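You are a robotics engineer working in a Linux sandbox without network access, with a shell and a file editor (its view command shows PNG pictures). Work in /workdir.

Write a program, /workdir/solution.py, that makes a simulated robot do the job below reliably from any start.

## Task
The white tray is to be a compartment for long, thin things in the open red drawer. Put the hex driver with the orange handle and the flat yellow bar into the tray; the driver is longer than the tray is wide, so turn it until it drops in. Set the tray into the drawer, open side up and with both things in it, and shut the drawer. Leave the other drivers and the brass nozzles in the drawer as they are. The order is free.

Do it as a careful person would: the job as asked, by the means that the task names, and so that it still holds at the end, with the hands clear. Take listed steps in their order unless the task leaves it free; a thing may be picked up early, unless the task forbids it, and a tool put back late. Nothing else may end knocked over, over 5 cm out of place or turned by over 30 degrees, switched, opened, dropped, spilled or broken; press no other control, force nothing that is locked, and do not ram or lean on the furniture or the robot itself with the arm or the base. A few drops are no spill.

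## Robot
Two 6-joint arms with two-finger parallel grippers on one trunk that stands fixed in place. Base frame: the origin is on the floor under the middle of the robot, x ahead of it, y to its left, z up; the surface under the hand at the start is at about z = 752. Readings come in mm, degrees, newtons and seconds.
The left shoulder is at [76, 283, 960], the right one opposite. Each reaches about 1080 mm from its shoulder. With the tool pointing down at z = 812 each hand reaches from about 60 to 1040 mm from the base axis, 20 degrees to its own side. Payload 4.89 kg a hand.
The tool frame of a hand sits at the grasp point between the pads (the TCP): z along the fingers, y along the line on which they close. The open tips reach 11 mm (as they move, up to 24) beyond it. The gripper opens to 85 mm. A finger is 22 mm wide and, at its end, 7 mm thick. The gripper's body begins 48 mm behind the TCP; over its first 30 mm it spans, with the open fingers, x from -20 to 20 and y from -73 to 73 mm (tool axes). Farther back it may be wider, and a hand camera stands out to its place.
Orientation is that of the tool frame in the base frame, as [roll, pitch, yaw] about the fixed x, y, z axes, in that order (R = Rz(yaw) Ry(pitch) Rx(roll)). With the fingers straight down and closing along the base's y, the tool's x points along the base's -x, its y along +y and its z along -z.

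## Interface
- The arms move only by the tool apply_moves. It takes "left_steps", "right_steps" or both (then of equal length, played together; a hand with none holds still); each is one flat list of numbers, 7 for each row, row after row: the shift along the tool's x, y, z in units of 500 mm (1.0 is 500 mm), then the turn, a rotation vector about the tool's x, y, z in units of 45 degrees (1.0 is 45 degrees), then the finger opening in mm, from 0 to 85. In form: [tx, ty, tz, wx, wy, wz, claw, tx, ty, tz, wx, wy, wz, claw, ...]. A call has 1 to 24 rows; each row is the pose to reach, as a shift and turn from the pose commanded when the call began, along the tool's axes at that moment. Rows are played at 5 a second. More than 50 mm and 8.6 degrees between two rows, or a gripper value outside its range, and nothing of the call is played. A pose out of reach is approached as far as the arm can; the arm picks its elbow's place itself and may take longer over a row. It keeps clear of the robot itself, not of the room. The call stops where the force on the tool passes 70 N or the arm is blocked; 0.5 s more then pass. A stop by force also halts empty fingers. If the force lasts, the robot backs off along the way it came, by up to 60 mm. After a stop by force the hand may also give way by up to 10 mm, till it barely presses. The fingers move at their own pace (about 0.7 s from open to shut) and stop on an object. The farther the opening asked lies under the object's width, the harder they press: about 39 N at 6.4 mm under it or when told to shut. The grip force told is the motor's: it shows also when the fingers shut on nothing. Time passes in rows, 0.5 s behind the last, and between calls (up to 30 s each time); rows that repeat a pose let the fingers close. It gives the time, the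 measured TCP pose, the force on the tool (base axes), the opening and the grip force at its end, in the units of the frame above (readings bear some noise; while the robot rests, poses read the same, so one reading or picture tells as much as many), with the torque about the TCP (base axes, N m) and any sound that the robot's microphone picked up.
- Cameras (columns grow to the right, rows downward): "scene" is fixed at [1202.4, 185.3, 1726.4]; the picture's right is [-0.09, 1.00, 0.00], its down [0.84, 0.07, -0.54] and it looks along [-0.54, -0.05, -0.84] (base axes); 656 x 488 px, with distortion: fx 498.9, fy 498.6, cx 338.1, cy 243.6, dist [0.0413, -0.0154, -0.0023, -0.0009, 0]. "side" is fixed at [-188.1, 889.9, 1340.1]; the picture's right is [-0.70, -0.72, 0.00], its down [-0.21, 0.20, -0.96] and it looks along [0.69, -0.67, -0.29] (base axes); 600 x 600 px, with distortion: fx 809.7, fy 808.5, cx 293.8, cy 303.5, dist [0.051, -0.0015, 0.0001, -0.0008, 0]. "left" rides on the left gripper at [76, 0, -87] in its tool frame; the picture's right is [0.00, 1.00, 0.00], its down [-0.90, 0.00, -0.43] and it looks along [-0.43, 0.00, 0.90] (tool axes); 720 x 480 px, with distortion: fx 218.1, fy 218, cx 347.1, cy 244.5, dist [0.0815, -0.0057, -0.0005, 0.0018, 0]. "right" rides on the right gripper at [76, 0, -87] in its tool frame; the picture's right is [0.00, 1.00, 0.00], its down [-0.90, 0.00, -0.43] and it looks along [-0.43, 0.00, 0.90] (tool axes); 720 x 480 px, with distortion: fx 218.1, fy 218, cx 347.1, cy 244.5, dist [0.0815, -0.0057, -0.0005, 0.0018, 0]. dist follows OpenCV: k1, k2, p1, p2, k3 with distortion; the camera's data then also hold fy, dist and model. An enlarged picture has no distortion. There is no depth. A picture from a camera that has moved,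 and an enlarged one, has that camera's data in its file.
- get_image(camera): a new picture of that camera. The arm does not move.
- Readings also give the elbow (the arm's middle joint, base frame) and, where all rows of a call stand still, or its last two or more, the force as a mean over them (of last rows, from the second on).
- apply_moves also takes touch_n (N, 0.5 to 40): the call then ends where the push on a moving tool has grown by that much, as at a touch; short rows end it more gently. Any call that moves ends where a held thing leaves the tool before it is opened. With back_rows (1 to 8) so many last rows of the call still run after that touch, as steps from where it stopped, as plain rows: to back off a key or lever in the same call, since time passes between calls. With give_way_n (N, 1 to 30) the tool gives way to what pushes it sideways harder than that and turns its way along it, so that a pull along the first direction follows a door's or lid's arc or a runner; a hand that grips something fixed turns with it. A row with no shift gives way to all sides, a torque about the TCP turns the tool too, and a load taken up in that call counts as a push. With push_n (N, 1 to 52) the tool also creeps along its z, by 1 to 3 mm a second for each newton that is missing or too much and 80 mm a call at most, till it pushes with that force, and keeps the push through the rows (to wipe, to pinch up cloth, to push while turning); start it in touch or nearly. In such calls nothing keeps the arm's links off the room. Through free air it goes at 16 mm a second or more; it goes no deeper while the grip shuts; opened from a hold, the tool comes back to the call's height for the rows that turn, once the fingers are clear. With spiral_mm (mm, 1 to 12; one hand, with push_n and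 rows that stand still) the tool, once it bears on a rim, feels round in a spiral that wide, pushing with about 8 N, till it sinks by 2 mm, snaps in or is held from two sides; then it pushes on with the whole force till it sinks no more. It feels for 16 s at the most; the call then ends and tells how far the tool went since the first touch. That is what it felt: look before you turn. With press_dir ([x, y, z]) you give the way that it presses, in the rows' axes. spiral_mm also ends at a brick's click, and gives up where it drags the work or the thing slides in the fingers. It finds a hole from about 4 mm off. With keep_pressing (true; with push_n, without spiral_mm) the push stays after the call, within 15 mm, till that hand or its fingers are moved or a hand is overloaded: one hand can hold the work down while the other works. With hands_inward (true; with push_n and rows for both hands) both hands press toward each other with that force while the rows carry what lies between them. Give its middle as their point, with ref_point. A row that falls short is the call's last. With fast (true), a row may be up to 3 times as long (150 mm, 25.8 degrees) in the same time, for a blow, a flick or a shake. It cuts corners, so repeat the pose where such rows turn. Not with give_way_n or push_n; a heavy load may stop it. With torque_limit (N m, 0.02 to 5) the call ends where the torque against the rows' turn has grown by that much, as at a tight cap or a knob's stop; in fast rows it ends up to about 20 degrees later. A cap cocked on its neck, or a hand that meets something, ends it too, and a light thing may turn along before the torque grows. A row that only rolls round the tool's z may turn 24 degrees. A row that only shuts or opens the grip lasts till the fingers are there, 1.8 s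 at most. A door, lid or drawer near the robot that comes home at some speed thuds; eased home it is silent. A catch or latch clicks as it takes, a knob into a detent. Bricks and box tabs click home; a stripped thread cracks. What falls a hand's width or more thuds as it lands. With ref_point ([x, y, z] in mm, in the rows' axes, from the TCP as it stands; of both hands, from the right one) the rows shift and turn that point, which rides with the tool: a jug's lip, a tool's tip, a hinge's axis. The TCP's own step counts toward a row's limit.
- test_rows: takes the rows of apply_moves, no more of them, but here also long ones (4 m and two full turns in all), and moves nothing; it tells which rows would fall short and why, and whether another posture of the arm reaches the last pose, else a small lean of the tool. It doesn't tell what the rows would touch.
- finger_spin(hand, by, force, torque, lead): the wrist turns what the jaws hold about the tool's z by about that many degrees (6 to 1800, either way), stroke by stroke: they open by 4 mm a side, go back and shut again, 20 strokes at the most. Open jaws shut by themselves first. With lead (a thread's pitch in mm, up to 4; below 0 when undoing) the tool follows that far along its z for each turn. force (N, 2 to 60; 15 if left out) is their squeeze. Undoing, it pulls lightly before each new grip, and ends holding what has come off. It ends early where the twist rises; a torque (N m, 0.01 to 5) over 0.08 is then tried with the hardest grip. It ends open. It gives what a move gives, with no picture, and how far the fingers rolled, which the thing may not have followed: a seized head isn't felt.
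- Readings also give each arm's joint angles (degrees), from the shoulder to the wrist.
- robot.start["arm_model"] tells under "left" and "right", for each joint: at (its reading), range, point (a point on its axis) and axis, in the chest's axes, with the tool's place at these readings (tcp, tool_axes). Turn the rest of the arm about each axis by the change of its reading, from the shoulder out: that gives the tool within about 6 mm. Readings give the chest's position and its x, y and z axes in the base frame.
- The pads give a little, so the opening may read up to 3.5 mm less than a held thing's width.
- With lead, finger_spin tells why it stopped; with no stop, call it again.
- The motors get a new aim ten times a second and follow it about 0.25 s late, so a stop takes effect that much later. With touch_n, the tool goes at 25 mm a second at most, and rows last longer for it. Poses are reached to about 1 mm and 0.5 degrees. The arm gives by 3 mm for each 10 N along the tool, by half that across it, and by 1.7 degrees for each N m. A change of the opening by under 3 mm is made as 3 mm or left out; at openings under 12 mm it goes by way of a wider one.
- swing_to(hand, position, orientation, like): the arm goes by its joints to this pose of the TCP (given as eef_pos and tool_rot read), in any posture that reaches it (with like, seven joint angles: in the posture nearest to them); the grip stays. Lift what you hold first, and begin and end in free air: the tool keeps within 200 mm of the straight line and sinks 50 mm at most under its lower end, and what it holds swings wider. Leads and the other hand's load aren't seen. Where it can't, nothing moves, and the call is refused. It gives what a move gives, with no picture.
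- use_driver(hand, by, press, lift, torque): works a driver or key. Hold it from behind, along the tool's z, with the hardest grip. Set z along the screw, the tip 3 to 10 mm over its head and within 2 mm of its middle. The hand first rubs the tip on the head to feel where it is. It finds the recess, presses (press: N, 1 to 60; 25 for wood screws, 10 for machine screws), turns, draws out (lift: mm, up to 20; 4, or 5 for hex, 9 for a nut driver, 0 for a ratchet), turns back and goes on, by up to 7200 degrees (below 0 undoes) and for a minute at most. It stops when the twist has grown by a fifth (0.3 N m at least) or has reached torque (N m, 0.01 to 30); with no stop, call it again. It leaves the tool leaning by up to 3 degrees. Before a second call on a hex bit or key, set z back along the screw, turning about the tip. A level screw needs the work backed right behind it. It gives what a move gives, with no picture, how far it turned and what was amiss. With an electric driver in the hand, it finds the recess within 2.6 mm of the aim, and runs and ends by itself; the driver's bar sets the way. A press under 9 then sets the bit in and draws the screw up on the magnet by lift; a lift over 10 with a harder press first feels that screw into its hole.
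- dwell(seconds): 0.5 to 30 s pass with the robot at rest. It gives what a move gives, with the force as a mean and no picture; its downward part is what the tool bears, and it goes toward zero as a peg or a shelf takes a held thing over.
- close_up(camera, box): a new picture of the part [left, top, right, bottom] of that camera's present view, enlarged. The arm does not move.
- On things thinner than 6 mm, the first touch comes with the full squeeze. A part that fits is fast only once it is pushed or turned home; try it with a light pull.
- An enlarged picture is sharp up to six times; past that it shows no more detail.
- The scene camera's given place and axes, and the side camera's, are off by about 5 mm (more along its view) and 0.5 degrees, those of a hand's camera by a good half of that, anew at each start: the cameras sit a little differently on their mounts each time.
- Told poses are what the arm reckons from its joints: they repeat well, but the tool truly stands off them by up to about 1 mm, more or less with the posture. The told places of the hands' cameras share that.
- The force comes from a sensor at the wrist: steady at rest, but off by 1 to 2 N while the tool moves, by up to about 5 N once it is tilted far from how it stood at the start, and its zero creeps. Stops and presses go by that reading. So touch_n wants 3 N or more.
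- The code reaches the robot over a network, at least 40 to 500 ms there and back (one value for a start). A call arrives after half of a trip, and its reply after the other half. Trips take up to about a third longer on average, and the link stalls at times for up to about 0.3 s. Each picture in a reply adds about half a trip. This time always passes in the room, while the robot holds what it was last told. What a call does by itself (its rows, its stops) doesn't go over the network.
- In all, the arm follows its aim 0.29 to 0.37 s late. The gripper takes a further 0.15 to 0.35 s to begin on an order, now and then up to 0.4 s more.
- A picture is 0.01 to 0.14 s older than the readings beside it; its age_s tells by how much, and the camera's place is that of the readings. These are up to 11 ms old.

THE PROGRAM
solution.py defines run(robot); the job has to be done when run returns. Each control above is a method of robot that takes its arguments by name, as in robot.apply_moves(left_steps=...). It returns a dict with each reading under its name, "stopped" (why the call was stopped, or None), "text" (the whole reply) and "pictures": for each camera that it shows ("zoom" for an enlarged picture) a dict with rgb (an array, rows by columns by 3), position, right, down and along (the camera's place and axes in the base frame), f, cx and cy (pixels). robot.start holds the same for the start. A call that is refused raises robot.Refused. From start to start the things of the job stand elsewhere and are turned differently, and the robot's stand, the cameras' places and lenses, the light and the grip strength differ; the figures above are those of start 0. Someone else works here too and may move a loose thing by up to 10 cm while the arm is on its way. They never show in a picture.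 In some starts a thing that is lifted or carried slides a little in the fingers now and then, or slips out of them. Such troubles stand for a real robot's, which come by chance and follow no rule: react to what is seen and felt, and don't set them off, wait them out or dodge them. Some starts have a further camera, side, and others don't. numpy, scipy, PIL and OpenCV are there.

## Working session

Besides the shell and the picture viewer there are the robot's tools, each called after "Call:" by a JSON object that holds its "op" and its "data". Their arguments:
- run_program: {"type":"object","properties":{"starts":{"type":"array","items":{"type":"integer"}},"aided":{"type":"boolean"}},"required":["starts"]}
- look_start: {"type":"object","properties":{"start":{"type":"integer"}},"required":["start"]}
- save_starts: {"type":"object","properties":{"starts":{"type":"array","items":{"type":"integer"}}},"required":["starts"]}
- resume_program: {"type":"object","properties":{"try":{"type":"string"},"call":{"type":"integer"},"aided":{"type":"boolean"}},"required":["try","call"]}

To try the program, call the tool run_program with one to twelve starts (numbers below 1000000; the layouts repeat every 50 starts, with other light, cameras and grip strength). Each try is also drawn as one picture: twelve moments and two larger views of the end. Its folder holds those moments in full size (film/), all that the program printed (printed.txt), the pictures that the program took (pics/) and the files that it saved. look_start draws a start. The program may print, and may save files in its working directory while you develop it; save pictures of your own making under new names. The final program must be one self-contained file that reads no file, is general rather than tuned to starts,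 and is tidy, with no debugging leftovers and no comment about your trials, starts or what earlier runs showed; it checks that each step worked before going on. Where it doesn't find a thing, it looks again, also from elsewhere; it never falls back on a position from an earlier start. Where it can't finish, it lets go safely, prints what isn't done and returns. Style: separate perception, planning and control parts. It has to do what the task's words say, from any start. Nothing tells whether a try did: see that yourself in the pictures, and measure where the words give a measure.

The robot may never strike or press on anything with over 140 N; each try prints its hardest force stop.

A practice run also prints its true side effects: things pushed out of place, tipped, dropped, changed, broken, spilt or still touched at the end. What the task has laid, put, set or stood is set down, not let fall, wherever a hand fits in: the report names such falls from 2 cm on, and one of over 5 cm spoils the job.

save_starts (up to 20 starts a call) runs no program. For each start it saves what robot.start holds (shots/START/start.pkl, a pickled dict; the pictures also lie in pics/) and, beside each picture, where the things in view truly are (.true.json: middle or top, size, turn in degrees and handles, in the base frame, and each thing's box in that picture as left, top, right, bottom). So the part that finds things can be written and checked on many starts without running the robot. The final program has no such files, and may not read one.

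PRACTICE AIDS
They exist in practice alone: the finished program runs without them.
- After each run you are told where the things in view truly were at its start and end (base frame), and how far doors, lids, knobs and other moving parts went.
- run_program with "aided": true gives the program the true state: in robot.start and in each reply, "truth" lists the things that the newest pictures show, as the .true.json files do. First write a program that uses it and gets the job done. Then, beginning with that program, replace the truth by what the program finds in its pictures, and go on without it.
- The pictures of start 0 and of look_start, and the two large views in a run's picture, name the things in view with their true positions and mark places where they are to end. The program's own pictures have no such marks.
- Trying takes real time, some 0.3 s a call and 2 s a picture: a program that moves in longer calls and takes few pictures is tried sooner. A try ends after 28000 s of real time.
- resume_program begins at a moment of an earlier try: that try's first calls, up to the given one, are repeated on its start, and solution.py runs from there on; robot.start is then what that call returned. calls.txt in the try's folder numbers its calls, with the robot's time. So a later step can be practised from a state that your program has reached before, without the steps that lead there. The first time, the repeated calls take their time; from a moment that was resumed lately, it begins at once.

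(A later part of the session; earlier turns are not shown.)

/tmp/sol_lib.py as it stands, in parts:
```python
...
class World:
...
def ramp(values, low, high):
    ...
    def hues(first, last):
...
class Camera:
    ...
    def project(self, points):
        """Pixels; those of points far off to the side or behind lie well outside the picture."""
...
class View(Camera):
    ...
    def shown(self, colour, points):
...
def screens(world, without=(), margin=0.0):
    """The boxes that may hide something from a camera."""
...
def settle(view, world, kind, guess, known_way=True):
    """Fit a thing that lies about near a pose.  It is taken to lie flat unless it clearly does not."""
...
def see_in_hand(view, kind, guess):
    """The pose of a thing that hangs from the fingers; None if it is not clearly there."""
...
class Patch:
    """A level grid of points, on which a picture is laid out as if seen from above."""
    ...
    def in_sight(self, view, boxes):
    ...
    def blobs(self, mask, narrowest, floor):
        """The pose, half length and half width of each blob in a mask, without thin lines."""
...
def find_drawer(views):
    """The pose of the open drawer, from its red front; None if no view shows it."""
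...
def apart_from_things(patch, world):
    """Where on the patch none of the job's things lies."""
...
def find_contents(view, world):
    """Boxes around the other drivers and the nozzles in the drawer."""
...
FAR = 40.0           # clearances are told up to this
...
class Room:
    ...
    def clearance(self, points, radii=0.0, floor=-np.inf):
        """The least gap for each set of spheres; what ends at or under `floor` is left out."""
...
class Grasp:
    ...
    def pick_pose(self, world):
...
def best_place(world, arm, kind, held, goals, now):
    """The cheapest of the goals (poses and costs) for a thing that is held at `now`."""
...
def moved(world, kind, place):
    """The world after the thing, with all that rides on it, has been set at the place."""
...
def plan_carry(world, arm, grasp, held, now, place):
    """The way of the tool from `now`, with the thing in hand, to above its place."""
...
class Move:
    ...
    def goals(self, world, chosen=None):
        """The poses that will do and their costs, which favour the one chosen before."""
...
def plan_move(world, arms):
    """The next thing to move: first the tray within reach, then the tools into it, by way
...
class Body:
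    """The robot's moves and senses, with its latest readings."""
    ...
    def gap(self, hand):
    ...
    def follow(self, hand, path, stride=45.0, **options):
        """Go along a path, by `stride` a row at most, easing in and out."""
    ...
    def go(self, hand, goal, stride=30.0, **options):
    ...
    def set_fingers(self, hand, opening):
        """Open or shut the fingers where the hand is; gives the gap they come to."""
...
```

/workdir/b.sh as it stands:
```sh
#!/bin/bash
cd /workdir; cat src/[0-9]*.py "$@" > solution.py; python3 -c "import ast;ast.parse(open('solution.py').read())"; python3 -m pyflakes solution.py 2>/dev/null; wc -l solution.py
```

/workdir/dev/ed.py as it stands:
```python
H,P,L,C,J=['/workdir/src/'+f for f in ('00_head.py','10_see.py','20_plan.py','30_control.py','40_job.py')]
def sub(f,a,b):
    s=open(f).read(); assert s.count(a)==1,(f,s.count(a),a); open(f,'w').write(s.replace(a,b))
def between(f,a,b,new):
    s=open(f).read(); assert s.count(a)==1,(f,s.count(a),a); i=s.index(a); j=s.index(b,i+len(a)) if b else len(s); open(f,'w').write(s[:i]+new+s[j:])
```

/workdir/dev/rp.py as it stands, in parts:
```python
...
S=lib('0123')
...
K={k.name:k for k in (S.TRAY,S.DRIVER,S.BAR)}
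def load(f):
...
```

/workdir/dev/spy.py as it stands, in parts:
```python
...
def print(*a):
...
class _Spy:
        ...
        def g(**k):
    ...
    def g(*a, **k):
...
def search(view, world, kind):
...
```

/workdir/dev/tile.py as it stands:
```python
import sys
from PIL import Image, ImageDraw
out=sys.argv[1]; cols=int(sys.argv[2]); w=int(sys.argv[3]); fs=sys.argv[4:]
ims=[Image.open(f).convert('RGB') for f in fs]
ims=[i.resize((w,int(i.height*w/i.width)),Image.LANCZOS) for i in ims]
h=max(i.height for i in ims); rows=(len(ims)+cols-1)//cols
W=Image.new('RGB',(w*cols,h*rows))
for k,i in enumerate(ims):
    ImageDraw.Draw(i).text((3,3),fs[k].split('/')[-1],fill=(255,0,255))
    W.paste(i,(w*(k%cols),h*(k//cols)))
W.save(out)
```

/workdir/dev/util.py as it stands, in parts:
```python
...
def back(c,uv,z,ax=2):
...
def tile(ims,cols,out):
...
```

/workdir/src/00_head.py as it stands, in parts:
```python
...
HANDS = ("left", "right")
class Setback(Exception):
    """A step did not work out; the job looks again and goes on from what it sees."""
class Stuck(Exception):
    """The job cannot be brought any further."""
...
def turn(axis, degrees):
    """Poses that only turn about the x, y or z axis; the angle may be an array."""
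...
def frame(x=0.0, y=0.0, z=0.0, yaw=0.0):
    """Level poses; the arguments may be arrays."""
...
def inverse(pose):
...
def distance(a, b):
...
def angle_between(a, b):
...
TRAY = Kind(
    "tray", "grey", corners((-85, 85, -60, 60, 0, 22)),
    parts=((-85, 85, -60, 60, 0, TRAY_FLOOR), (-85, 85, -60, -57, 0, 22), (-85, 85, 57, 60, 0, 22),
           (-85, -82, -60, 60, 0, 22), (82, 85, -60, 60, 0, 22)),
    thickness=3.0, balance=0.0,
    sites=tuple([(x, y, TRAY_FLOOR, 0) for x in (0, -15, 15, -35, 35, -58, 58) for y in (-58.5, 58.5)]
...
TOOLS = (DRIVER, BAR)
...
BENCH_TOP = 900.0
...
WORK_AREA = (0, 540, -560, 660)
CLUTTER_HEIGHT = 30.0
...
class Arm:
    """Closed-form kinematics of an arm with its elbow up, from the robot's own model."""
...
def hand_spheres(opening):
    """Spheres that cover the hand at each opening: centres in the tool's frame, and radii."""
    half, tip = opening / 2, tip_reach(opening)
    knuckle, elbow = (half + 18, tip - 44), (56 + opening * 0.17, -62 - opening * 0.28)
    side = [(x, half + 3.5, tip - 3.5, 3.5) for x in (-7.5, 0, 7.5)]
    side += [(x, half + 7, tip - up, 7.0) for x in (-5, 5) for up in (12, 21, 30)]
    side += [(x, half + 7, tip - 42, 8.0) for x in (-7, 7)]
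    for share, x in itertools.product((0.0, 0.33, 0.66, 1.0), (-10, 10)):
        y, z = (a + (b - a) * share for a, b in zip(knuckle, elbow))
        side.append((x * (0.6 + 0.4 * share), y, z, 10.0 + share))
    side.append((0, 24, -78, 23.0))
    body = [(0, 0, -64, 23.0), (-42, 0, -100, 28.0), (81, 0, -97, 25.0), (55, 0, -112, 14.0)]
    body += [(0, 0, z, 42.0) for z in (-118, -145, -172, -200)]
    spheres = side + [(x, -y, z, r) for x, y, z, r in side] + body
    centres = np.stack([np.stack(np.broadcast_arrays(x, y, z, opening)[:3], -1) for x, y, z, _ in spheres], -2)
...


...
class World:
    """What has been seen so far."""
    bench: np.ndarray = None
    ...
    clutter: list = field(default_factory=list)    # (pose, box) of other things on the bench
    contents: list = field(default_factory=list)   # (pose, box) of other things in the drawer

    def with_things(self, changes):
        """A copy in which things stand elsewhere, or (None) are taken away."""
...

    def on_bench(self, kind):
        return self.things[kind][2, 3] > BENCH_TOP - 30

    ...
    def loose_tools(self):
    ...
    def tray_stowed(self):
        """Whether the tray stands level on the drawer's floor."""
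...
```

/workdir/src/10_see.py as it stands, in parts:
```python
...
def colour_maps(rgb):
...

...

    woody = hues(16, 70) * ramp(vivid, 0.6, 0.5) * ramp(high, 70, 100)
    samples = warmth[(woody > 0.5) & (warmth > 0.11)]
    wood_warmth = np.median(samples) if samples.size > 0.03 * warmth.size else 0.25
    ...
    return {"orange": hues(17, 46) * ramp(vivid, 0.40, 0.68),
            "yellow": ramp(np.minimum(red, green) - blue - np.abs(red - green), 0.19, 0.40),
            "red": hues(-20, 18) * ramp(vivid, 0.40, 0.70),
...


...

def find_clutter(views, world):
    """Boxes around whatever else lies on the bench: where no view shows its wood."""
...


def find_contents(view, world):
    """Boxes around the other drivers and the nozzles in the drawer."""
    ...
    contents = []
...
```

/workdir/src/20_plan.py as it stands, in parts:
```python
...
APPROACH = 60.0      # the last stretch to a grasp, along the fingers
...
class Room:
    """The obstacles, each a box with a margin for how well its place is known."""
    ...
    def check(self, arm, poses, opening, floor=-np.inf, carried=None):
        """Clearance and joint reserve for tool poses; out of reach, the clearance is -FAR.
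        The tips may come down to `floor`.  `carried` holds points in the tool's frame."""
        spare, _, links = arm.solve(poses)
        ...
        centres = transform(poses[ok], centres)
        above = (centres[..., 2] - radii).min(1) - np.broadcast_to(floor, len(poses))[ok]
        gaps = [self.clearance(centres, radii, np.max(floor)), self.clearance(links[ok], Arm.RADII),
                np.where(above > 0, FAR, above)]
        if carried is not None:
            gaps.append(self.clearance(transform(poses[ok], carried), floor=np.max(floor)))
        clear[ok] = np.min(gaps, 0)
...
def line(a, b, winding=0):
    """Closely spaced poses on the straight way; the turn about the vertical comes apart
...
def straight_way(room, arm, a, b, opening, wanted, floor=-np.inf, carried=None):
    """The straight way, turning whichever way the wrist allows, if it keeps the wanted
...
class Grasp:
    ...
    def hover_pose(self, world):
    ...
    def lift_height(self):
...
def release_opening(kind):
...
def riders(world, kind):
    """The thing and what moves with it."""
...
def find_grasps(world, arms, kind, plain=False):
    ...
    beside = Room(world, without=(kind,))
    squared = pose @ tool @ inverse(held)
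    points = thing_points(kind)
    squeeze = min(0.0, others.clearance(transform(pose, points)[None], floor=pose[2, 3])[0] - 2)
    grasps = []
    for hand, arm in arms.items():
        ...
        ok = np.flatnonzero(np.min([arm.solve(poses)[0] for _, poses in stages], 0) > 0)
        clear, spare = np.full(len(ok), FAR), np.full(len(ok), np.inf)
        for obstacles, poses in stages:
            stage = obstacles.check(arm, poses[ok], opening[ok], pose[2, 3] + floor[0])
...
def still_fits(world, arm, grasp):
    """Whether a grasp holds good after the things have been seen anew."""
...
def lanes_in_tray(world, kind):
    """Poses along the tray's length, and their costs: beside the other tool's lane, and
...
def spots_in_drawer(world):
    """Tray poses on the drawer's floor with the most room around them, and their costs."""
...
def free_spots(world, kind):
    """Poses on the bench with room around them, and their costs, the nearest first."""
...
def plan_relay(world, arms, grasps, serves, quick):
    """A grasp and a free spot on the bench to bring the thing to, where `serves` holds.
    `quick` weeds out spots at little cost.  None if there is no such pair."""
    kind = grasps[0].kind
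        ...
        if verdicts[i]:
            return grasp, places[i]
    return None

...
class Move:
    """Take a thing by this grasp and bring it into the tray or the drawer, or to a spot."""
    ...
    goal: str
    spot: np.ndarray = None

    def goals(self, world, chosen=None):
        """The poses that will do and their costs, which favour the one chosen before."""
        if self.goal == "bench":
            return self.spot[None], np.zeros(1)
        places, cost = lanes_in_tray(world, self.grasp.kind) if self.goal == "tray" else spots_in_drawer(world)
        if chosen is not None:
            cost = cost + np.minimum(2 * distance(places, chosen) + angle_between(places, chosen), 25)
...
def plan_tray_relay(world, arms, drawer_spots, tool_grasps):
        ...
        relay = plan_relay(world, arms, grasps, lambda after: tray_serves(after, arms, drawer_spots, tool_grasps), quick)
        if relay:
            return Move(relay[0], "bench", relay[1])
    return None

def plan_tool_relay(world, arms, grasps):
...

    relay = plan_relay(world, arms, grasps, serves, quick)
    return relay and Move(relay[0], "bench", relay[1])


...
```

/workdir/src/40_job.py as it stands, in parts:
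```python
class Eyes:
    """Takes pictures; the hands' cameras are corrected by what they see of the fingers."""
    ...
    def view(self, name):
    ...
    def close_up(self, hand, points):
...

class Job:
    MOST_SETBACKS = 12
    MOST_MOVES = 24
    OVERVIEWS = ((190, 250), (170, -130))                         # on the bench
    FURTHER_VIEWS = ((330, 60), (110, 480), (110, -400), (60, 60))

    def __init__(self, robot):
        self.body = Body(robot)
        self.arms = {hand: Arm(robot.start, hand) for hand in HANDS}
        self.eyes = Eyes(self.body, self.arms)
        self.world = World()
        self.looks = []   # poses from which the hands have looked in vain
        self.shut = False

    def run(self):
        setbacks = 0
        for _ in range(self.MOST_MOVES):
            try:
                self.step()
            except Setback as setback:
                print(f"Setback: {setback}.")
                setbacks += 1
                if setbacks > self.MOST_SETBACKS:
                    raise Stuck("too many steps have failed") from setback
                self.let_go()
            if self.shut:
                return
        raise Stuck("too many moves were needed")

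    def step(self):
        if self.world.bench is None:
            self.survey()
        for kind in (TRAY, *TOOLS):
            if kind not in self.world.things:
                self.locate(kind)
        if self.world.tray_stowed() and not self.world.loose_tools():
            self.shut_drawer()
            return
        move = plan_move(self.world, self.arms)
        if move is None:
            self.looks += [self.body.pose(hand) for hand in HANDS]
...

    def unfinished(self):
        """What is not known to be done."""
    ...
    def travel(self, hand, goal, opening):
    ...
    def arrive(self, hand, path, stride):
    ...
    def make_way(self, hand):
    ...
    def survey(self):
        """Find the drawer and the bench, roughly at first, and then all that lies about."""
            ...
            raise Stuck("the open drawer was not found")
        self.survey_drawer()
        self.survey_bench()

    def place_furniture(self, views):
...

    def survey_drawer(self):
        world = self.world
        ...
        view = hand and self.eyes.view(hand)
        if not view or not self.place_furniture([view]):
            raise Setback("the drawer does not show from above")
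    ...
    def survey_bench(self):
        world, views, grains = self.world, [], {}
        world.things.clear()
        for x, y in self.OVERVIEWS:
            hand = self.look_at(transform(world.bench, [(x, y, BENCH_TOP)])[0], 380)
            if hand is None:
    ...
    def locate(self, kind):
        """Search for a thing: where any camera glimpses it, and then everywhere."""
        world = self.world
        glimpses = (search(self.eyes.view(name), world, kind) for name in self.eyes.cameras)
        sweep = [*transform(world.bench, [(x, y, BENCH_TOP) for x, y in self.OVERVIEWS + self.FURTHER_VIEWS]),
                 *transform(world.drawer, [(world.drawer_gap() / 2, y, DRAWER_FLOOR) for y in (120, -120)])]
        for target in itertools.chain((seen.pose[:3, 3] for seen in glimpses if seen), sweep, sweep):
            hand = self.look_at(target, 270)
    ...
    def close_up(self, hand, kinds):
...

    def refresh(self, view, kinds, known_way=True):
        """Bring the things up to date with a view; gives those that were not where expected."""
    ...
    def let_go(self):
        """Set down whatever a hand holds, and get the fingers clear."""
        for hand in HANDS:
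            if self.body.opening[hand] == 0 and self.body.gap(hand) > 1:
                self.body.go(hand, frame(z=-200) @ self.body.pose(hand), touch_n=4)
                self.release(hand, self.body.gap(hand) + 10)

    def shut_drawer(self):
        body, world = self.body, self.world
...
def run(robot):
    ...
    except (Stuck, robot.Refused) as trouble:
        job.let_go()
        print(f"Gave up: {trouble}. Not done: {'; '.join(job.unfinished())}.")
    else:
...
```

View /workdir/runs/009_start0/film.png

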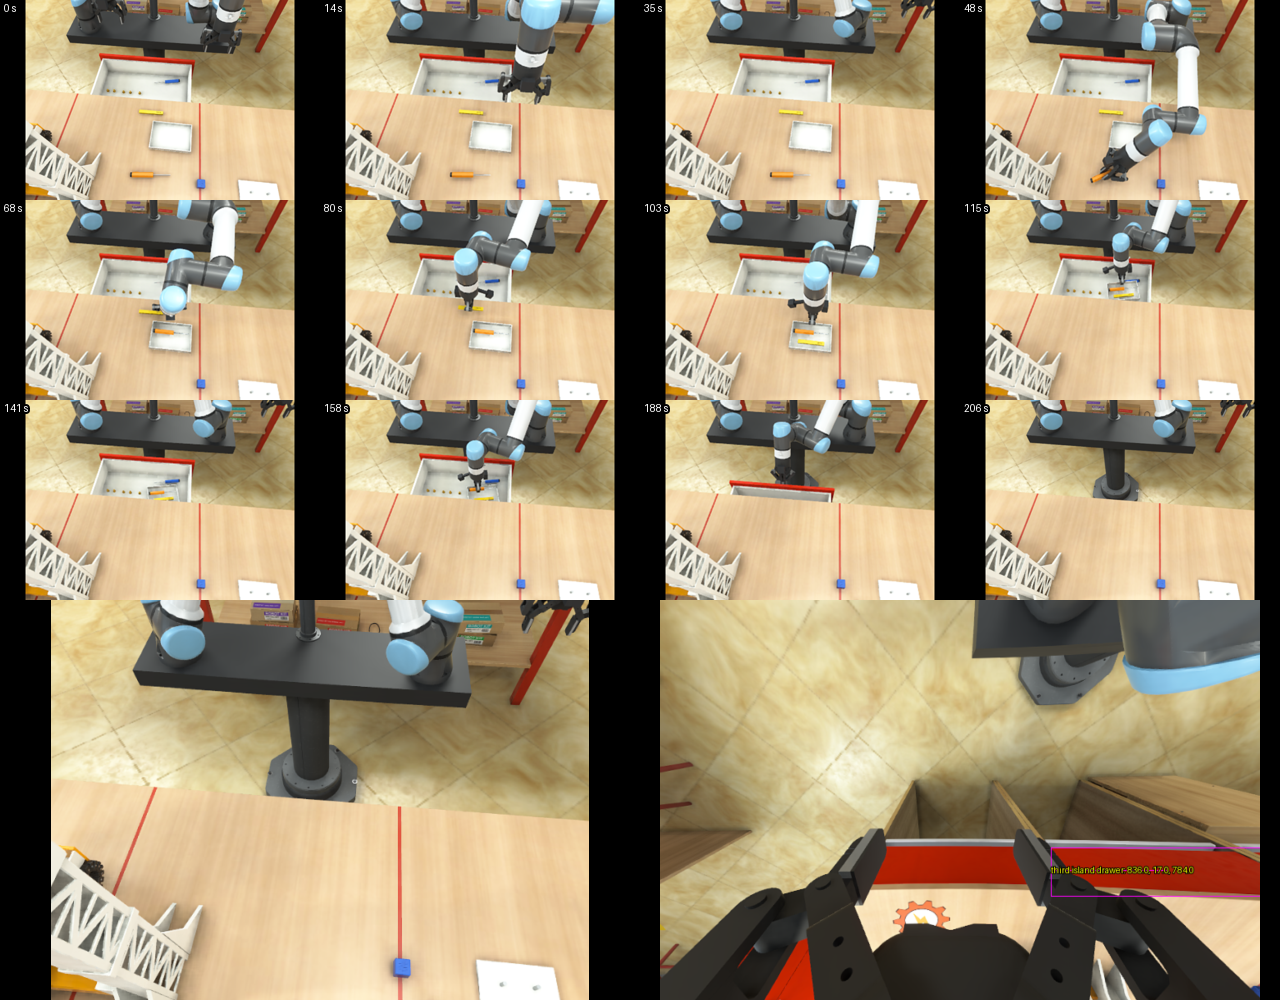

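```bash
cd /workdir/dev; cat >> rp.py <<'E'
def loadw(f):
    W=pickle.load(open(f,'rb'))
    return S.World(W['bench'],W['drawer'],{K[n]:p for n,p in W['things'].items()},W['clutter'],W['contents'])
def arms_of(s):
    st=pickle.load(open(f'/workdir/shots/{s%50}/start.pkl','rb')); return {h:S.Arm(st,h) for h in S.HANDS}
E
cat > t14.py <<'E'
from rp import *
w=loadw('../runs/009_start0/w042.pkl'); arms=arms_of(0)
m=S.plan_move(w,arms); g=m.grasp; arm=arms[g.hand]
now=S.frame(z=36)@g.pick_pose(w)
w=S.moved(w,S.TRAY,now@S.inverse(g.held))
p,c=S.best_place(w,arm,S.TRAY,g.held,m.goals(w),now); print(p[:3,3],c)
path=S.plan_carry(w,arm,g,g.held,now,p); now=path[-1]
w=S.moved(w,S.TRAY,now@S.inverse(g.held)); print(w.load().keys())
held=S.turn('x',1.0)@S.frame(.4,.2)@g.held
w=S.moved(w,S.TRAY,now@S.inverse(held)); print(w.load().keys())
p2,c=S.best_place(w,arm,S.TRAY,held,m.goals(w,p),now); print(p2,c)
print(S.plan_carry(w,arm,g,held,now,p2))
E
python3 t14.py
```

```text
[552.6 123.  752. ] 55.63083898029939
dict_keys([Kind(name='driver', colour='orange', outline=array([[-71. ,  -5. ,   1.3],
       [-71. , -10. ,  10. ],
       [-71. ,  -5. ,  18.7],
       [-71. ,   5. ,   1.3],
       [-71. ,  10. ,  10. ],
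       [-71. ,   5. ,  18.7],
       [ 10. ,  -5. ,   1.3],
       [ 10. , -10. ,  10. ],
       [ 10. ,  -5. ,  18.7],
       [ 10. ,   5. ,   1.3],
       [ 10. ,  10. ,  10. ],
       [ 10. ,   5. ,  18.7]]), parts=((-77, 11, -10, 10, 0, 20), (11, 77, -2, 2, 8, 12)), thickness=19.0, balance=-24.0, sites=((-24, 0, 0, 0), (-36, 0, 0, 0), (-12, 0, 0, 0), (-56, 0, 0, 0), (-2, 0, 0, 0))), Kind(name='bar', colour='yellow', outline=array([[-55.,  -8.,   0.],
       [-55.,  -8.,  10.],
       [-55.,   8.,   0.],
       [-55.,   8.,  10.],
       [ 55.,  -8.,   0.],
       [ 55.,  -8.,  10.],
       [ 55.,   8.,   0.],
       [ 55.,   8.,  10.]]), parts=((-55, 55, -8, 8, 0, 10),), thickness=16.0, balance=0.0, sites=((0, 0, 0, 0), (-14, 0, 0, 0), (14, 0, 0, 0), (-30, 0, 0, 0), (30, 0, 0, 0), (-43, 0, 0, 0), (43, 0, 0, 0)))])
dict_keys([Kind(name='driver', colour='orange', outline=array([[-71. ,  -5. ,   1.3],
       [-71. , -10. ,  10. ],
       [-71. ,  -5. ,  18.7],
       [-71. ,   5. ,   1.3],
       [-71. ,  10. ,  10. ],
       [-71. ,   5. ,  18.7],
       [ 10. ,  -5. ,   1.3],
       [ 10. , -10. ,  10. ],
       [ 10. ,  -5. ,  18.7],
       [ 10. ,   5. ,   1.3],
       [ 10. ,  10. ,  10. ],
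       [ 10. ,   5. ,  18.7]]), parts=((-77, 11, -10, 10, 0, 20), (11, 77, -2, 2, 8, 12)), thickness=19.0, balance=-24.0, sites=((-24, 0, 0, 0), (-36, 0, 0, 0), (-12, 0, 0, 0), (-56, 0, 0, 0), (-2, 0, 0, 0))), Kind(name='bar', colour='yellow', outline=array([[-55.,  -8.,   0.],
       [-55.,  -8.,  10.],
       [-55.,   8.,   0.],
       [-55.,   8.,  10.],
       [ 55.,  -8.,   0.],
       [ 55.,  -8.,  10.],
       [ 55.,   8.,   0.],
       [ 55.,   8.,  10.]]), parts=((-55, 55, -8, 8, 0, 10),), thickness=16.0, balance=0.0, sites=((0, 0, 0, 0), (-14, 0, 0, 0), (14, 0, 0, 0), (-30, 0, 0, 0), (30, 0, 0, 0), (-43, 0, 0, 0), (43, 0, 0, 0)))])
[[ -0.2  -1.    0.  552.6]
 [  1.   -0.2   0.  123. ]
 [  0.    0.    1.  752. ]
 [  0.    0.    0.    1. ]] 54.474198867533765
[[[  0.2  -1.    0.  495.4]
  [ -1.   -0.2   0.  111.1]
  [  0.    0.   -1.  816.7]
  [  0.    0.    0.    1. ]]

 [[  0.2  -1.   -0.  495.6]
  [ -1.   -0.2  -0.  111.6]
  [  0.    0.   -1.  817.7]
  [  0.    0.    0.    1. ]]]
```

```bash
cd /workdir; P=runs/008_start1/pics; ls $P | grep png | tr '\n' ' ' | cut -c1-900; grep -n "clutter" runs/008_start1/printed.txt | cut -c1-260 | head -12; grep -n get_image runs/008_start1/calls.txt | head -20
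```

```text
000_left.png 000_right.png 000_scene.png 000_side.png 004_right.png 008_left.png 010_zoom.png 011_zoom.png 012_zoom.png 017_right.png 018_zoom.png 022_zoom.png 029_zoom.png 031_zoom.png 038_zoom.png 041_zoom.png 047_zoom.png 050_zoom.png 056_zoom.png 060_zoom.png 067_zoom.png 069_zoom.png 076_zoom.png 080_zoom.png 086_zoom.png 093_left.png 097_right.png 098_zoom.png 099_zoom.png 103_left.png 108_right.png 109_zoom.png 110_zoom.png 115_left.png 119_right.png 120_zoom.png 121_zoom.png 125_left.png 129_right.png 130_zoom.png 131_zoom.png 134_left.png 139_right.png 140_zoom.png 142_zoom.png 146_left.png 150_right.png 151_zoom.png 152_zoom.png 156_left.png 159_right.png 160_zoom.png 164_zoom.png 169_zoom.png 171_zoom.png 177_zoom.png 182_left.png 185_right.png 186_zoom.png 187_zoom.png 191_left.png 194_right.png 195_zoom.png 196_zoom.png 200_zoom.png 201_left.png 202_scene.png 203_right.png 2
21:   clutter [(352, 550, 28, 28), (339, 452, 21, 18), (233, 497, 71, 40), (289, 344, 11, 11), (229, 288, 21, 17), (372, 258, 23, 17), (473, 101, 25, 17), (142, -556, 11, 5)]
65:   clutter [(350, 546, 27, 27), (233, 476, 50, 40), (339, 447, 26, 23), (224, 288, 18, 17), (369, 258, 18, 17), (145, -501, 7, 7), (100, -541, 60, 20)]
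78:   clutter [(350, 546, 27, 27), (233, 486, 59, 37), (341, 446, 26, 25), (225, 288, 17, 17), (363, 260, 16, 15), (472, 100, 25, 12), (63, -483, 7, 7), (104, -504, 104, 47)]
91:   clutter [(354, 542, 31, 26), (234, 493, 67, 38), (323, 418, 7, 7), (224, 288, 17, 16), (364, 260, 16, 16)]
104:   clutter [(395, 644, 27, 13), (340, 551, 25, 17), (233, 497, 71, 40), (225, 288, 17, 17), (369, 258, 21, 17), (168, -527, 65, 33)]
117:   clutter [(401, 642, 41, 16), (338, 553, 20, 15), (234, 496, 70, 38), (225, 288, 17, 17), (365, 260, 16, 15), (470, 99, 26, 12), (140, -506, 7, 7), (80, -543, 42, 17)]
130:   clutter [(354, 541, 25, 23), (234, 493, 67, 38), (328, 422, 17, 11), (224, 288, 17, 16), (364, 260, 16, 13)]
142:   clutter [(299, 345, 24, 16), (372, 247, 34, 17), (475, 103, 25, 22), (190, 158, 144, 73), (233, -348, 40, 10), (33, -332, 59, 20), (128, -503, 95, 57)]
164:   clutter [(299, 342, 21, 18), (225, 278, 30, 17), (371, 248, 33, 17), (475, 105, 25, 23), (184, 115, 93, 76), (233, -348, 40, 10), (35, -340, 62, 22), (130, -504, 92, 56)]
177:   clutter [(351, 542, 26, 26), (233, 490, 71, 37), (335, 435, 26, 22), (295, 346, 17, 15), (224, 283, 25, 16), (372, 246, 33, 17), (472, 102, 21, 16), (145, -407, 153, 135)]
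3:3 6.1 s get_image
6:6 16.2 s get_image
12:12 31.0 s get_image
70:70 162.8 s get_image
73:73 175.2 s get_image
78:78 189.9 s get_image
82:82 204.5 s get_image
88:88 220.4 s get_image
91:91 230.7 s get_image
96:96 243.4 s get_image
99:99 253.9 s get_image
104:104 266.9 s get_image
108:108 280.6 s get_image
114:114 296.7 s get_image
117:117 307.4 s get_image
122:122 321.8 s get_image
125:125 333.9 s get_image
145:145 384.5 s get_image
148:148 396.5 s get_image
153:153 410.7 s get_image
```

```bash
cd /workdir; P=runs/008_start1/pics; python3 dev/tile.py v/a.png 2 720 $P/008_left.png $P/017_right.png $P/108_right.png $P/159_right.png $P/194_right.png $P/191_left.png
```

```text
(no output)
```

View /workdir/v/a.png

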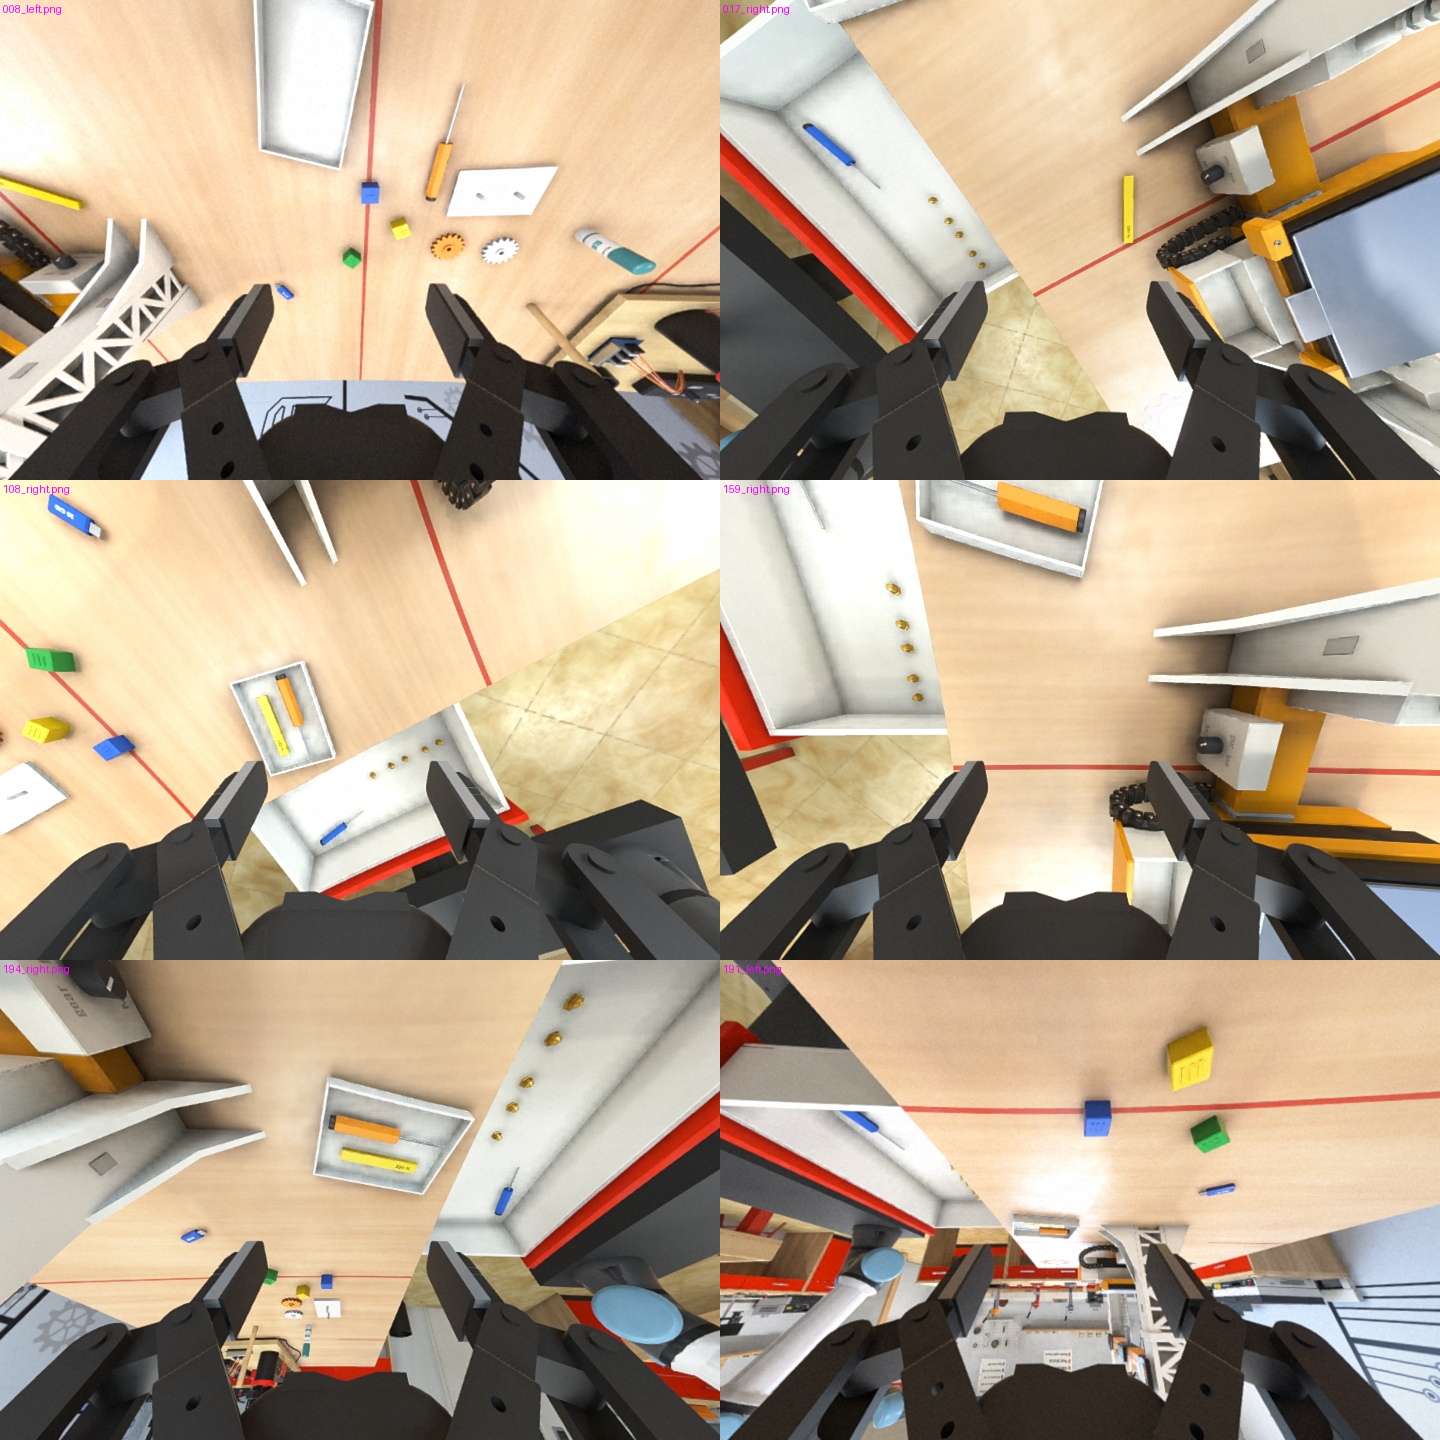

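```bash
cd /workdir/dev; python3 - <<'E'
from ed import *
sub(L,'''        above = (centres[..., 2] - radii).min(1) - np.broadcast_to(floor, len(poses))[ok]
''','''        above = (centres[..., 2] - radii)[:, radii > 8].min(1) - floor
''')
sub(L,'''        gaps = [self.clearance(centres, radii, np.max(floor)), self.clearance(links[ok], Arm.RADII),''','''        gaps = [self.clearance(centres, radii, floor), self.clearance(links[ok], Arm.RADII),''')
sub(L,'carried), floor=np.max(floor)))','carried), floor=floor))')
sub(L,'The tips may come down to `floor`.','The fingers may come down to `floor`.')
sub(L,'''        clear, spare = np.full(len(ok), FAR), np.full(len(ok), np.inf)
''','''        clear, spare = np.full(len(ok), FAR), np.full(len(ok), np.inf)
''')
sub(L,'''    squared = pose @ tool @ inverse(held)
''','''    squared = pose @ tool @ inverse(held)
    for miss in world.misses:
        cost = cost + 40 * (distance(pose @ tool, miss) + angle_between(pose @ tool, miss) < 14)
''')
sub(H,'''    contents: list = field(default_factory=list)   # (pose, box) of other things in the drawer
''','''    contents: list = field(default_factory=list)   # (pose, box) of other things in the drawer
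    misses: list = field(default_factory=list)     # tool poses from which taking a thing has failed
''')
between(P,'def find_clutter(','def find_contents(','''def bare_bench(view, patch):
    """Where on the patch the view shows wood, or glare that fades into wood."""
    wood, white = view.shown("wood", patch.points) > 0.25, view.shown("white", patch.points)
    smooth = cv2.morphologyEx(white, cv2.MORPH_GRADIENT, np.ones((3, 3), np.uint8)) < 0.06
    regions = cv2.connectedComponents(np.uint8(smooth), connectivity=4)[1]
    woody = np.bincount(regions.ravel(), wood.ravel()) > 0.15 * np.bincount(regions.ravel())
    return wood | (woody[regions] & smooth & (white > 0.6))


def find_clutter(views, world):
    """Boxes around whatever else lies on the bench: where no view shows it bare."""
    patch = Patch(world.bench, np.add(WORK_AREA, (12, 0, 0, 0)), BENCH_TOP + 6)
    boxes = screens(world, margin=4.0)
    seen = np.array([patch.in_sight(view, boxes) for view in views])
    bare = np.array([bare_bench(view, patch) for view in views])
    taken = seen.any(0) & ~(seen & bare).any(0) & apart_from_things(patch, world)
    return [(pose, (-length, length, -width, width, 0, CLUTTER_HEIGHT))
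            for pose, length, width in patch.blobs(taken, 14, BENCH_TOP)]


''')
E
cat > t15.py <<'E'
from rp import *
ims=[]
for f in sorted(glob.glob('../runs/008_start[12]/d*search_bar.pkl'))[2::5][:12]:
    d=load(f); v=d['view']; w=d['world']
    patch=S.Patch(w.bench,np.add(S.WORK_AREA,(12,0,0,0)),906)
    px=np.float32(v.project(patch.points)); im=cv2.remap(d['pic']['rgb'],px,None,cv2.INTER_LINEAR)
    seen=patch.in_sight(v,S.screens(w,margin=4.))
    b=S.bare_bench(v,patch); im[~seen]//=3; im[seen&~b]=im[seen&~b]//2+np.uint8([120,0,120])
    ims.append(im)
tile(ims,6,'../v/a.png')
E
python3 t15.py
```

```text
(no output)
```

View /workdir/v/a.png

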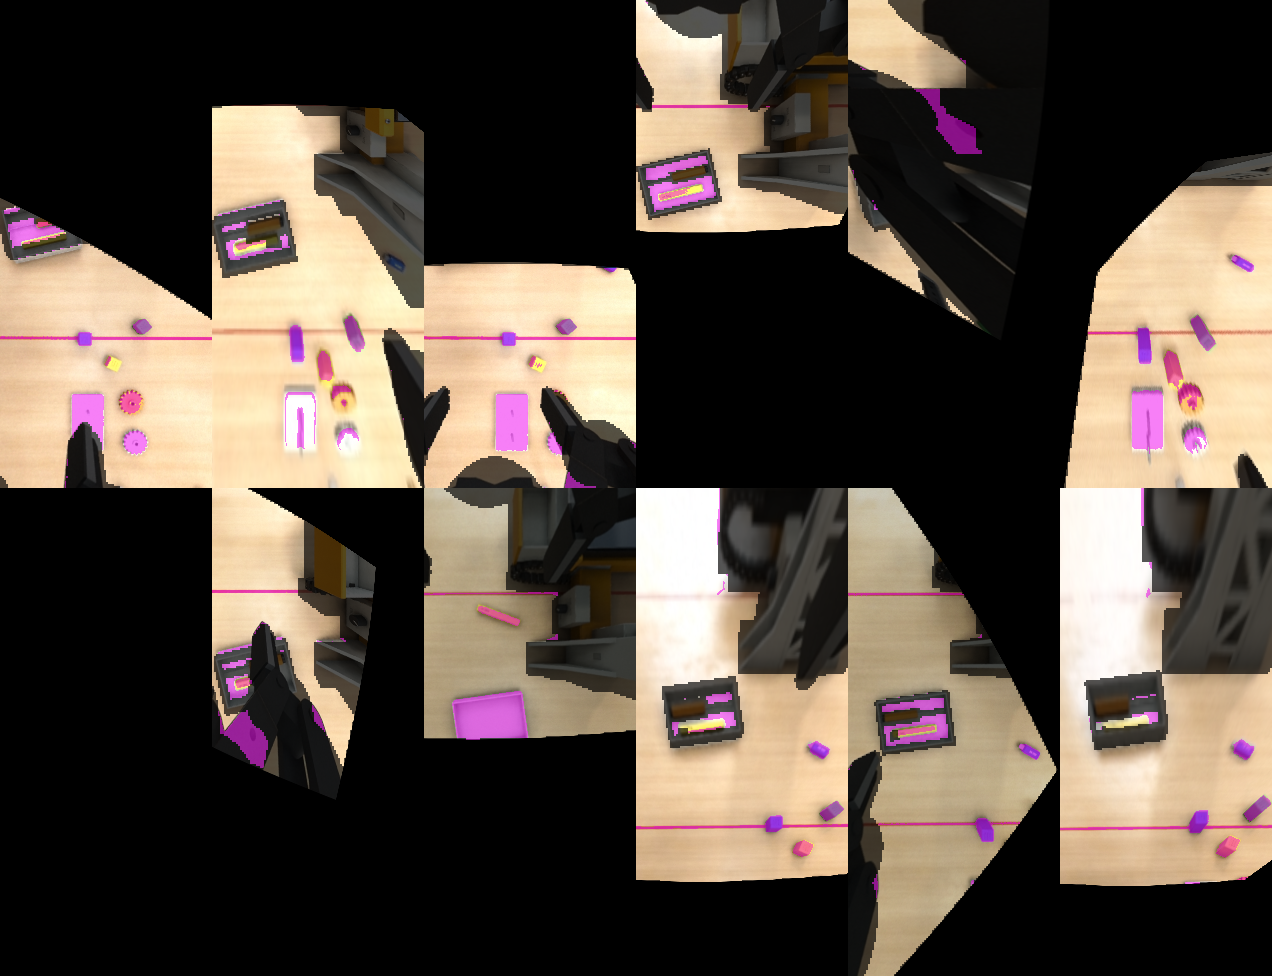

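```bash
cd /workdir/dev; python3 - <<'E'
from ed import *
sub(P,'''    woody = hues(16, 70) * ramp(vivid, 0.6, 0.5) * ramp(high, 70, 100)
''','''    yellow = ramp(np.minimum(red, green) - blue - np.abs(red - green), 0.19, 0.40)
    woody = hues(16, 70) * ramp(vivid, 0.6, 0.5) * ramp(high, 70, 100) * ramp(yellow, 0.6, 0.3)
''')
sub(P,'''"yellow": ramp(np.minimum(red, green) - blue - np.abs(red - green), 0.19, 0.40),''','"yellow": yellow,')
sub(H,'''    side.append((0, 24, -78, 23.0))
''','''    side += [(x, half * share + 12, (tip + 28) * share - 70, 11.0) for x in (-9, 9) for share in (0.35, 0.7)]
    side.append((0, 24, -78, 23.0))
''')
between(J,'class Job:','    def unfinished(','''class Job:
    MOST_SETBACKS = 16
    MOST_MOVES = 32
    OVERVIEWS = ((165, 250), (165, -130))                         # on the bench
    FURTHER_VIEWS = ((330, 60), (110, 480), (110, -400), (60, 60))

    def __init__(self, robot):
        self.body = Body(robot)
        self.arms = {hand: Arm(robot.start, hand) for hand in HANDS}
        self.eyes = Eyes(self.body, self.arms)
        self.world = World()
        self.last_seen = {}   # Kind -> where a thing was before it was lost from view
        self.looks = []       # poses from which the hands have looked in vain
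        self.shut = False

    def run(self):
        setbacks = 0
        for _ in range(self.MOST_MOVES):
            try:
                self.step()
            except Setback as setback:
                print(f"Setback: {setback}.")
                setbacks += 1
                if setbacks > self.MOST_SETBACKS:
                    raise Stuck("too many steps have failed") from setback
            if self.shut:
                return
        raise Stuck("too many moves were needed")

    def step(self):
        if self.world.bench is None:
            self.survey()
        for kind in (TRAY, *TOOLS):
            if kind not in self.world.things:
                self.locate(kind)
        if self.world.tray_stowed() and not self.world.loose_tools():
            self.shut_drawer()
            return
        move = plan_move(self.world, self.arms)
        if move is None:
            self.looks += [self.body.pose(hand) for hand in HANDS]
            self.survey_bench()
            raise Setback("no way was found to take the next thing")
        self.approach(move.grasp)
        handled = riders(self.world, move.grasp.kind)
        try:
            self.take(move.grasp)
            self.deliver(move)
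        except Setback:
            self.set_aside(move.grasp)
            self.forget(handled)
            raise
        self.inspect(move.grasp.hand, (TRAY, *TOOLS) if move.goal == "drawer" else
                     (TRAY, *handled) if move.goal == "tray" else handled)

''')
sub(J,'''        if not view or not self.place_furniture([view]):''','''        if not view or find_drawer([view]) is None or not self.place_furniture([view, *views]):''')
sub(J,'''        self.survey_drawer()
''','''        self.survey_drawer(views)
''')
sub(J,'def survey_drawer(self):','def survey_drawer(self, views):')
sub(J,'''        world.things.clear()
''','''        self.forget(list(world.things))
''')
sub(J,'[(x, y, BENCH_TOP)])[0], 380)','[(x, y, BENCH_TOP)])[0], 400)')
sub(J,'''        """Search for a thing: where any camera glimpses it, and then everywhere."""
        world = self.world
''','''        """Search for a thing: where it last was, where any camera glimpses it, and then everywhere."""
        world = self.world
        former = [self.last_seen[kind]] if kind in self.last_seen else []
''')
sub(J,'itertools.chain((seen.pose','itertools.chain(former, (seen.pose')
between(J,'    def refresh(','    def shut_drawer(','''    def forget(self, kinds):
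        for kind in set(kinds) & set(self.world.things):
            self.last_seen[kind] = self.world.things.pop(kind)[:3, 3]

    def refresh(self, view, kinds, known_way=True):
        """Bring the things up to date with a view; gives those that were not where expected."""
        missed = []
        for kind in kinds:
            seen = settle(view, self.world, kind, self.world.things[kind], known_way)
            if seen and seen.share > 0.3:
                self.world.shift(kind, seen.pose)
            else:
                missed.append(kind)
        return missed

    def inspect(self, hand, kinds, view=None):
        """Look closely at things.  Those that have gone are searched for, from here and
        from higher up, or else forgotten."""
        missed = self.refresh(view or self.close_up(hand, kinds), kinds)
        for rise in (0, 130):
            if missed and (not rise or self.rise(hand, rise)):
                view = self.eyes.view(hand)
                for kind in list(missed):
                    seen = search(view, self.world, kind)
                    if seen:
                        self.world.shift(kind, seen.pose)
                        missed.remove(kind)
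        if missed:
            self.forget(missed)
            raise Setback(f"the {' and the '.join(kind.name for kind in missed)} cannot be seen where expected")

    def rise(self, hand, height):
        """Go straight up, if there is room."""
        now = self.body.pose(hand)
        path = straight_way(Room(self.world, without=TOOLS), self.arms[hand], now, frame(z=height) @ now,
                            self.body.gap(hand), 10.0)
        return path is not None and not self.body.follow(hand, path, 30.0)

    # ---- Handling ----

    def holds(self, hand, kind):
        return self.body.opening[hand] == 0 and 0.5 * kind.thickness < self.body.gap(hand) < kind.thickness + 4

    def approach(self, grasp):
        """Bring the hand above a thing, until a look from there finds it in line with the fingers."""
        hand, kind = grasp.hand, grasp.kind
        self.make_way(hand)
        for _ in range(4):
            self.travel(hand, grasp.hover_pose(self.world), grasp.opening)
            self.inspect(hand, riders(self.world, kind))
            if not still_fits(self.world, self.arms[hand], grasp):
                raise Setback(f"the {kind.name} cannot be taken as planned")
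            if distance(self.body.pose(hand), grasp.hover_pose(self.world)) < 15:
                return
        raise Setback(f"the {kind.name} does not stay put")

    def take(self, grasp):
        """Come down on a thing, shut the fingers on it and lift it."""
        body, hand, kind = self.body, grasp.hand, grasp.kind
        pick = grasp.pick_pose(self.world)
        body.go(hand, pick @ frame(z=-0.65 * APPROACH))
        body.go(hand, pick, touch_n=6)
        if distance(body.pose(hand), pick) > 4:
            self.world.misses.append(pick)
            raise Setback(f"the fingers met something above the {kind.name}")
        body.set_fingers(hand, 0)
        if not self.holds(hand, kind):
            self.world.misses.append(pick)
            raise Setback(f"the fingers missed the {kind.name}")
        self.arrive(hand, line(body.pose(hand), frame(z=grasp.lift_height()) @ body.pose(hand)), 12.0)

    def check_hold(self, grasp, held, also=()):
        """Make sure of the grip and measure it.  Gives the tool in the thing's frame, and the view."""
        hand, kind = grasp.hand, grasp.kind
        if not self.holds(hand, kind):
            raise Setback(f"the {kind.name} has slipped out of the fingers")
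        tool = self.body.pose(hand)
        self.world = moved(self.world, kind, tool @ inverse(held))
        view = self.close_up(hand, [kind, *also])
        pose = see_in_hand(view, kind, self.world.things[kind])
        if pose is not None:
            self.world = moved(self.world, kind, pose)
        return inverse(self.world.things[kind]) @ tool, view

    def deliver(self, move):
        """Carry the held thing to its goal and set it down there."""
        grasp, body = move.grasp, self.body
        hand, kind, arm = grasp.hand, grasp.kind, self.arms[grasp.hand]
        held, _ = self.check_hold(grasp, grasp.held)
        place = None
        for _ in range(7):
            checked = place is not None
            place = best_place(self.world, arm, kind, held, move.goals(self.world, place), body.pose(hand))[0]
            path = None if place is None else plan_carry(self.world, arm, grasp, held, body.pose(hand), place)
            if path is None:
                raise Setback(f"the {kind.name} cannot be brought to its place")
            self.arrive(hand, path, 30.0)
            if checked and distance(path[0], path[-1]) < 8 and angle_between(path[0], path[-1]) < 4:
                if self.lower(hand, kind, place @ held):
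                    self.world = moved(self.world, kind, place)
                    self.release(hand, release_opening(kind))
                    return
            held, view = self.check_hold(grasp, held, [TRAY] * (move.goal == "tray"))
            if move.goal == "tray":
                self.inspect(hand, [TRAY], view)
        raise Setback(f"the {kind.name} does not go down into its place")

    def lower(self, hand, kind, goal):
        """Set the held thing down by touch.  If it comes to rest too high, lift it again."""
        above = self.body.pose(hand)
        self.body.go(hand, frame(z=-10) @ goal, touch_n=4)
        if not self.holds(hand, kind):
            raise Setback(f"the {kind.name} has slipped out of the fingers")
        if self.body.pose(hand)[2, 3] < goal[2, 3] + 7:
            return True
        self.body.go(hand, above, 12.0)
        return False

    def release(self, hand, opening):
        self.body.set_fingers(hand, opening)
        self.body.go(hand, self.body.pose(hand) @ frame(z=-APPROACH), 15.0)

    def set_aside(self, grasp):
        """After a failed step: put what is still held on a free spot, and get the fingers clear."""
        if self.holds(grasp.hand, grasp.kind):
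            places, costs = free_spots(self.world, grasp.kind)
            try:
                return self.deliver(Move(grasp, "bench", (places[:300], costs[:300])))
            except Setback as setback:
                print(f"Setback: {setback}.")
        self.let_go(grasp.hand, grasp.opening)

    def let_go(self, hand, opening):
        """Set down whatever the hand holds right where it is, and draw the fingers back."""
        if self.body.opening[hand] == 0 and self.body.gap(hand) > 1:
            self.body.go(hand, frame(z=-220) @ self.body.pose(hand), touch_n=4)
        self.release(hand, max(opening, self.body.gap(hand)))

''')
sub(J,'''        job.let_go()
        print(f"Gave''','''        for hand in HANDS:
            if job.body.opening[hand] == 0:
                job.let_go(hand, job.body.gap(hand) + 10)
        print(f"Gave''')
sub(L,'''    spot: np.ndarray = None
''','''    spots: tuple = None   # on the bench: poses and their costs
''')
sub(L,'''        if self.goal == "bench":
            return self.spot[None], np.zeros(1)
        places, cost = lanes_in_tray(world, self.grasp.kind) if self.goal == "tray" else spots_in_drawer(world)
''','''        places, cost = self.spots or (lanes_in_tray(world, self.grasp.kind) if self.goal == "tray"
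                                      else spots_in_drawer(world))
''')
sub(L,'            return grasp, places[i]\n','            return Move(grasp, "bench", (places[i:i + 1], costs[i:i + 1]))\n')
sub(L,'''        if relay:
            return Move(relay[0], "bench", relay[1])
''','''        if relay:
            return relay
''')
sub(L,'''    relay = plan_relay(world, arms, grasps, serves, quick)
    return relay and Move(relay[0], "bench", relay[1])
''','''    return plan_relay(world, arms, grasps, serves, quick)
''')
sub(L,'''    """A grasp and a free spot on the bench to bring the thing to, where `serves` holds.
    `quick` weeds out spots at little cost.  None if there is no such pair."""''','''    """A move that brings the thing to a free spot on the bench, where `serves` holds.
    `quick` weeds out spots at little cost.  None if there is no such move."""''')
# Move must come before plan_relay's use only at run time; fine
sub(H,'''    def on_bench(self, kind):''','''    def shift(self, kind, pose):
        """Note where a thing is now.  What lay in the tray has gone along with it."""
        if kind is TRAY and TRAY in self.things:
            pose = min(pose, pose @ turn("z", 180), key=lambda way: angle_between(way, self.things[TRAY]))
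            self.things.update({tool: pose @ local for tool, local in self.load().items()})
        self.things[kind] = pose

    def on_bench(self, kind):''')
E
grep -n "def moved" -A5 ../src/20_plan.py; cd ..; ./b.sh dev/spy.py
```

```text
345:def moved(world, kind, place):
346-    """The world after the thing, with all that rides on it, has been set at the place."""
347-    shift = place @ inverse(world.things[kind])
348-    return world.with_things({rider: shift @ world.things[rider] for rider in riders(world, kind)})
349-
350-
1829 solution.py
```

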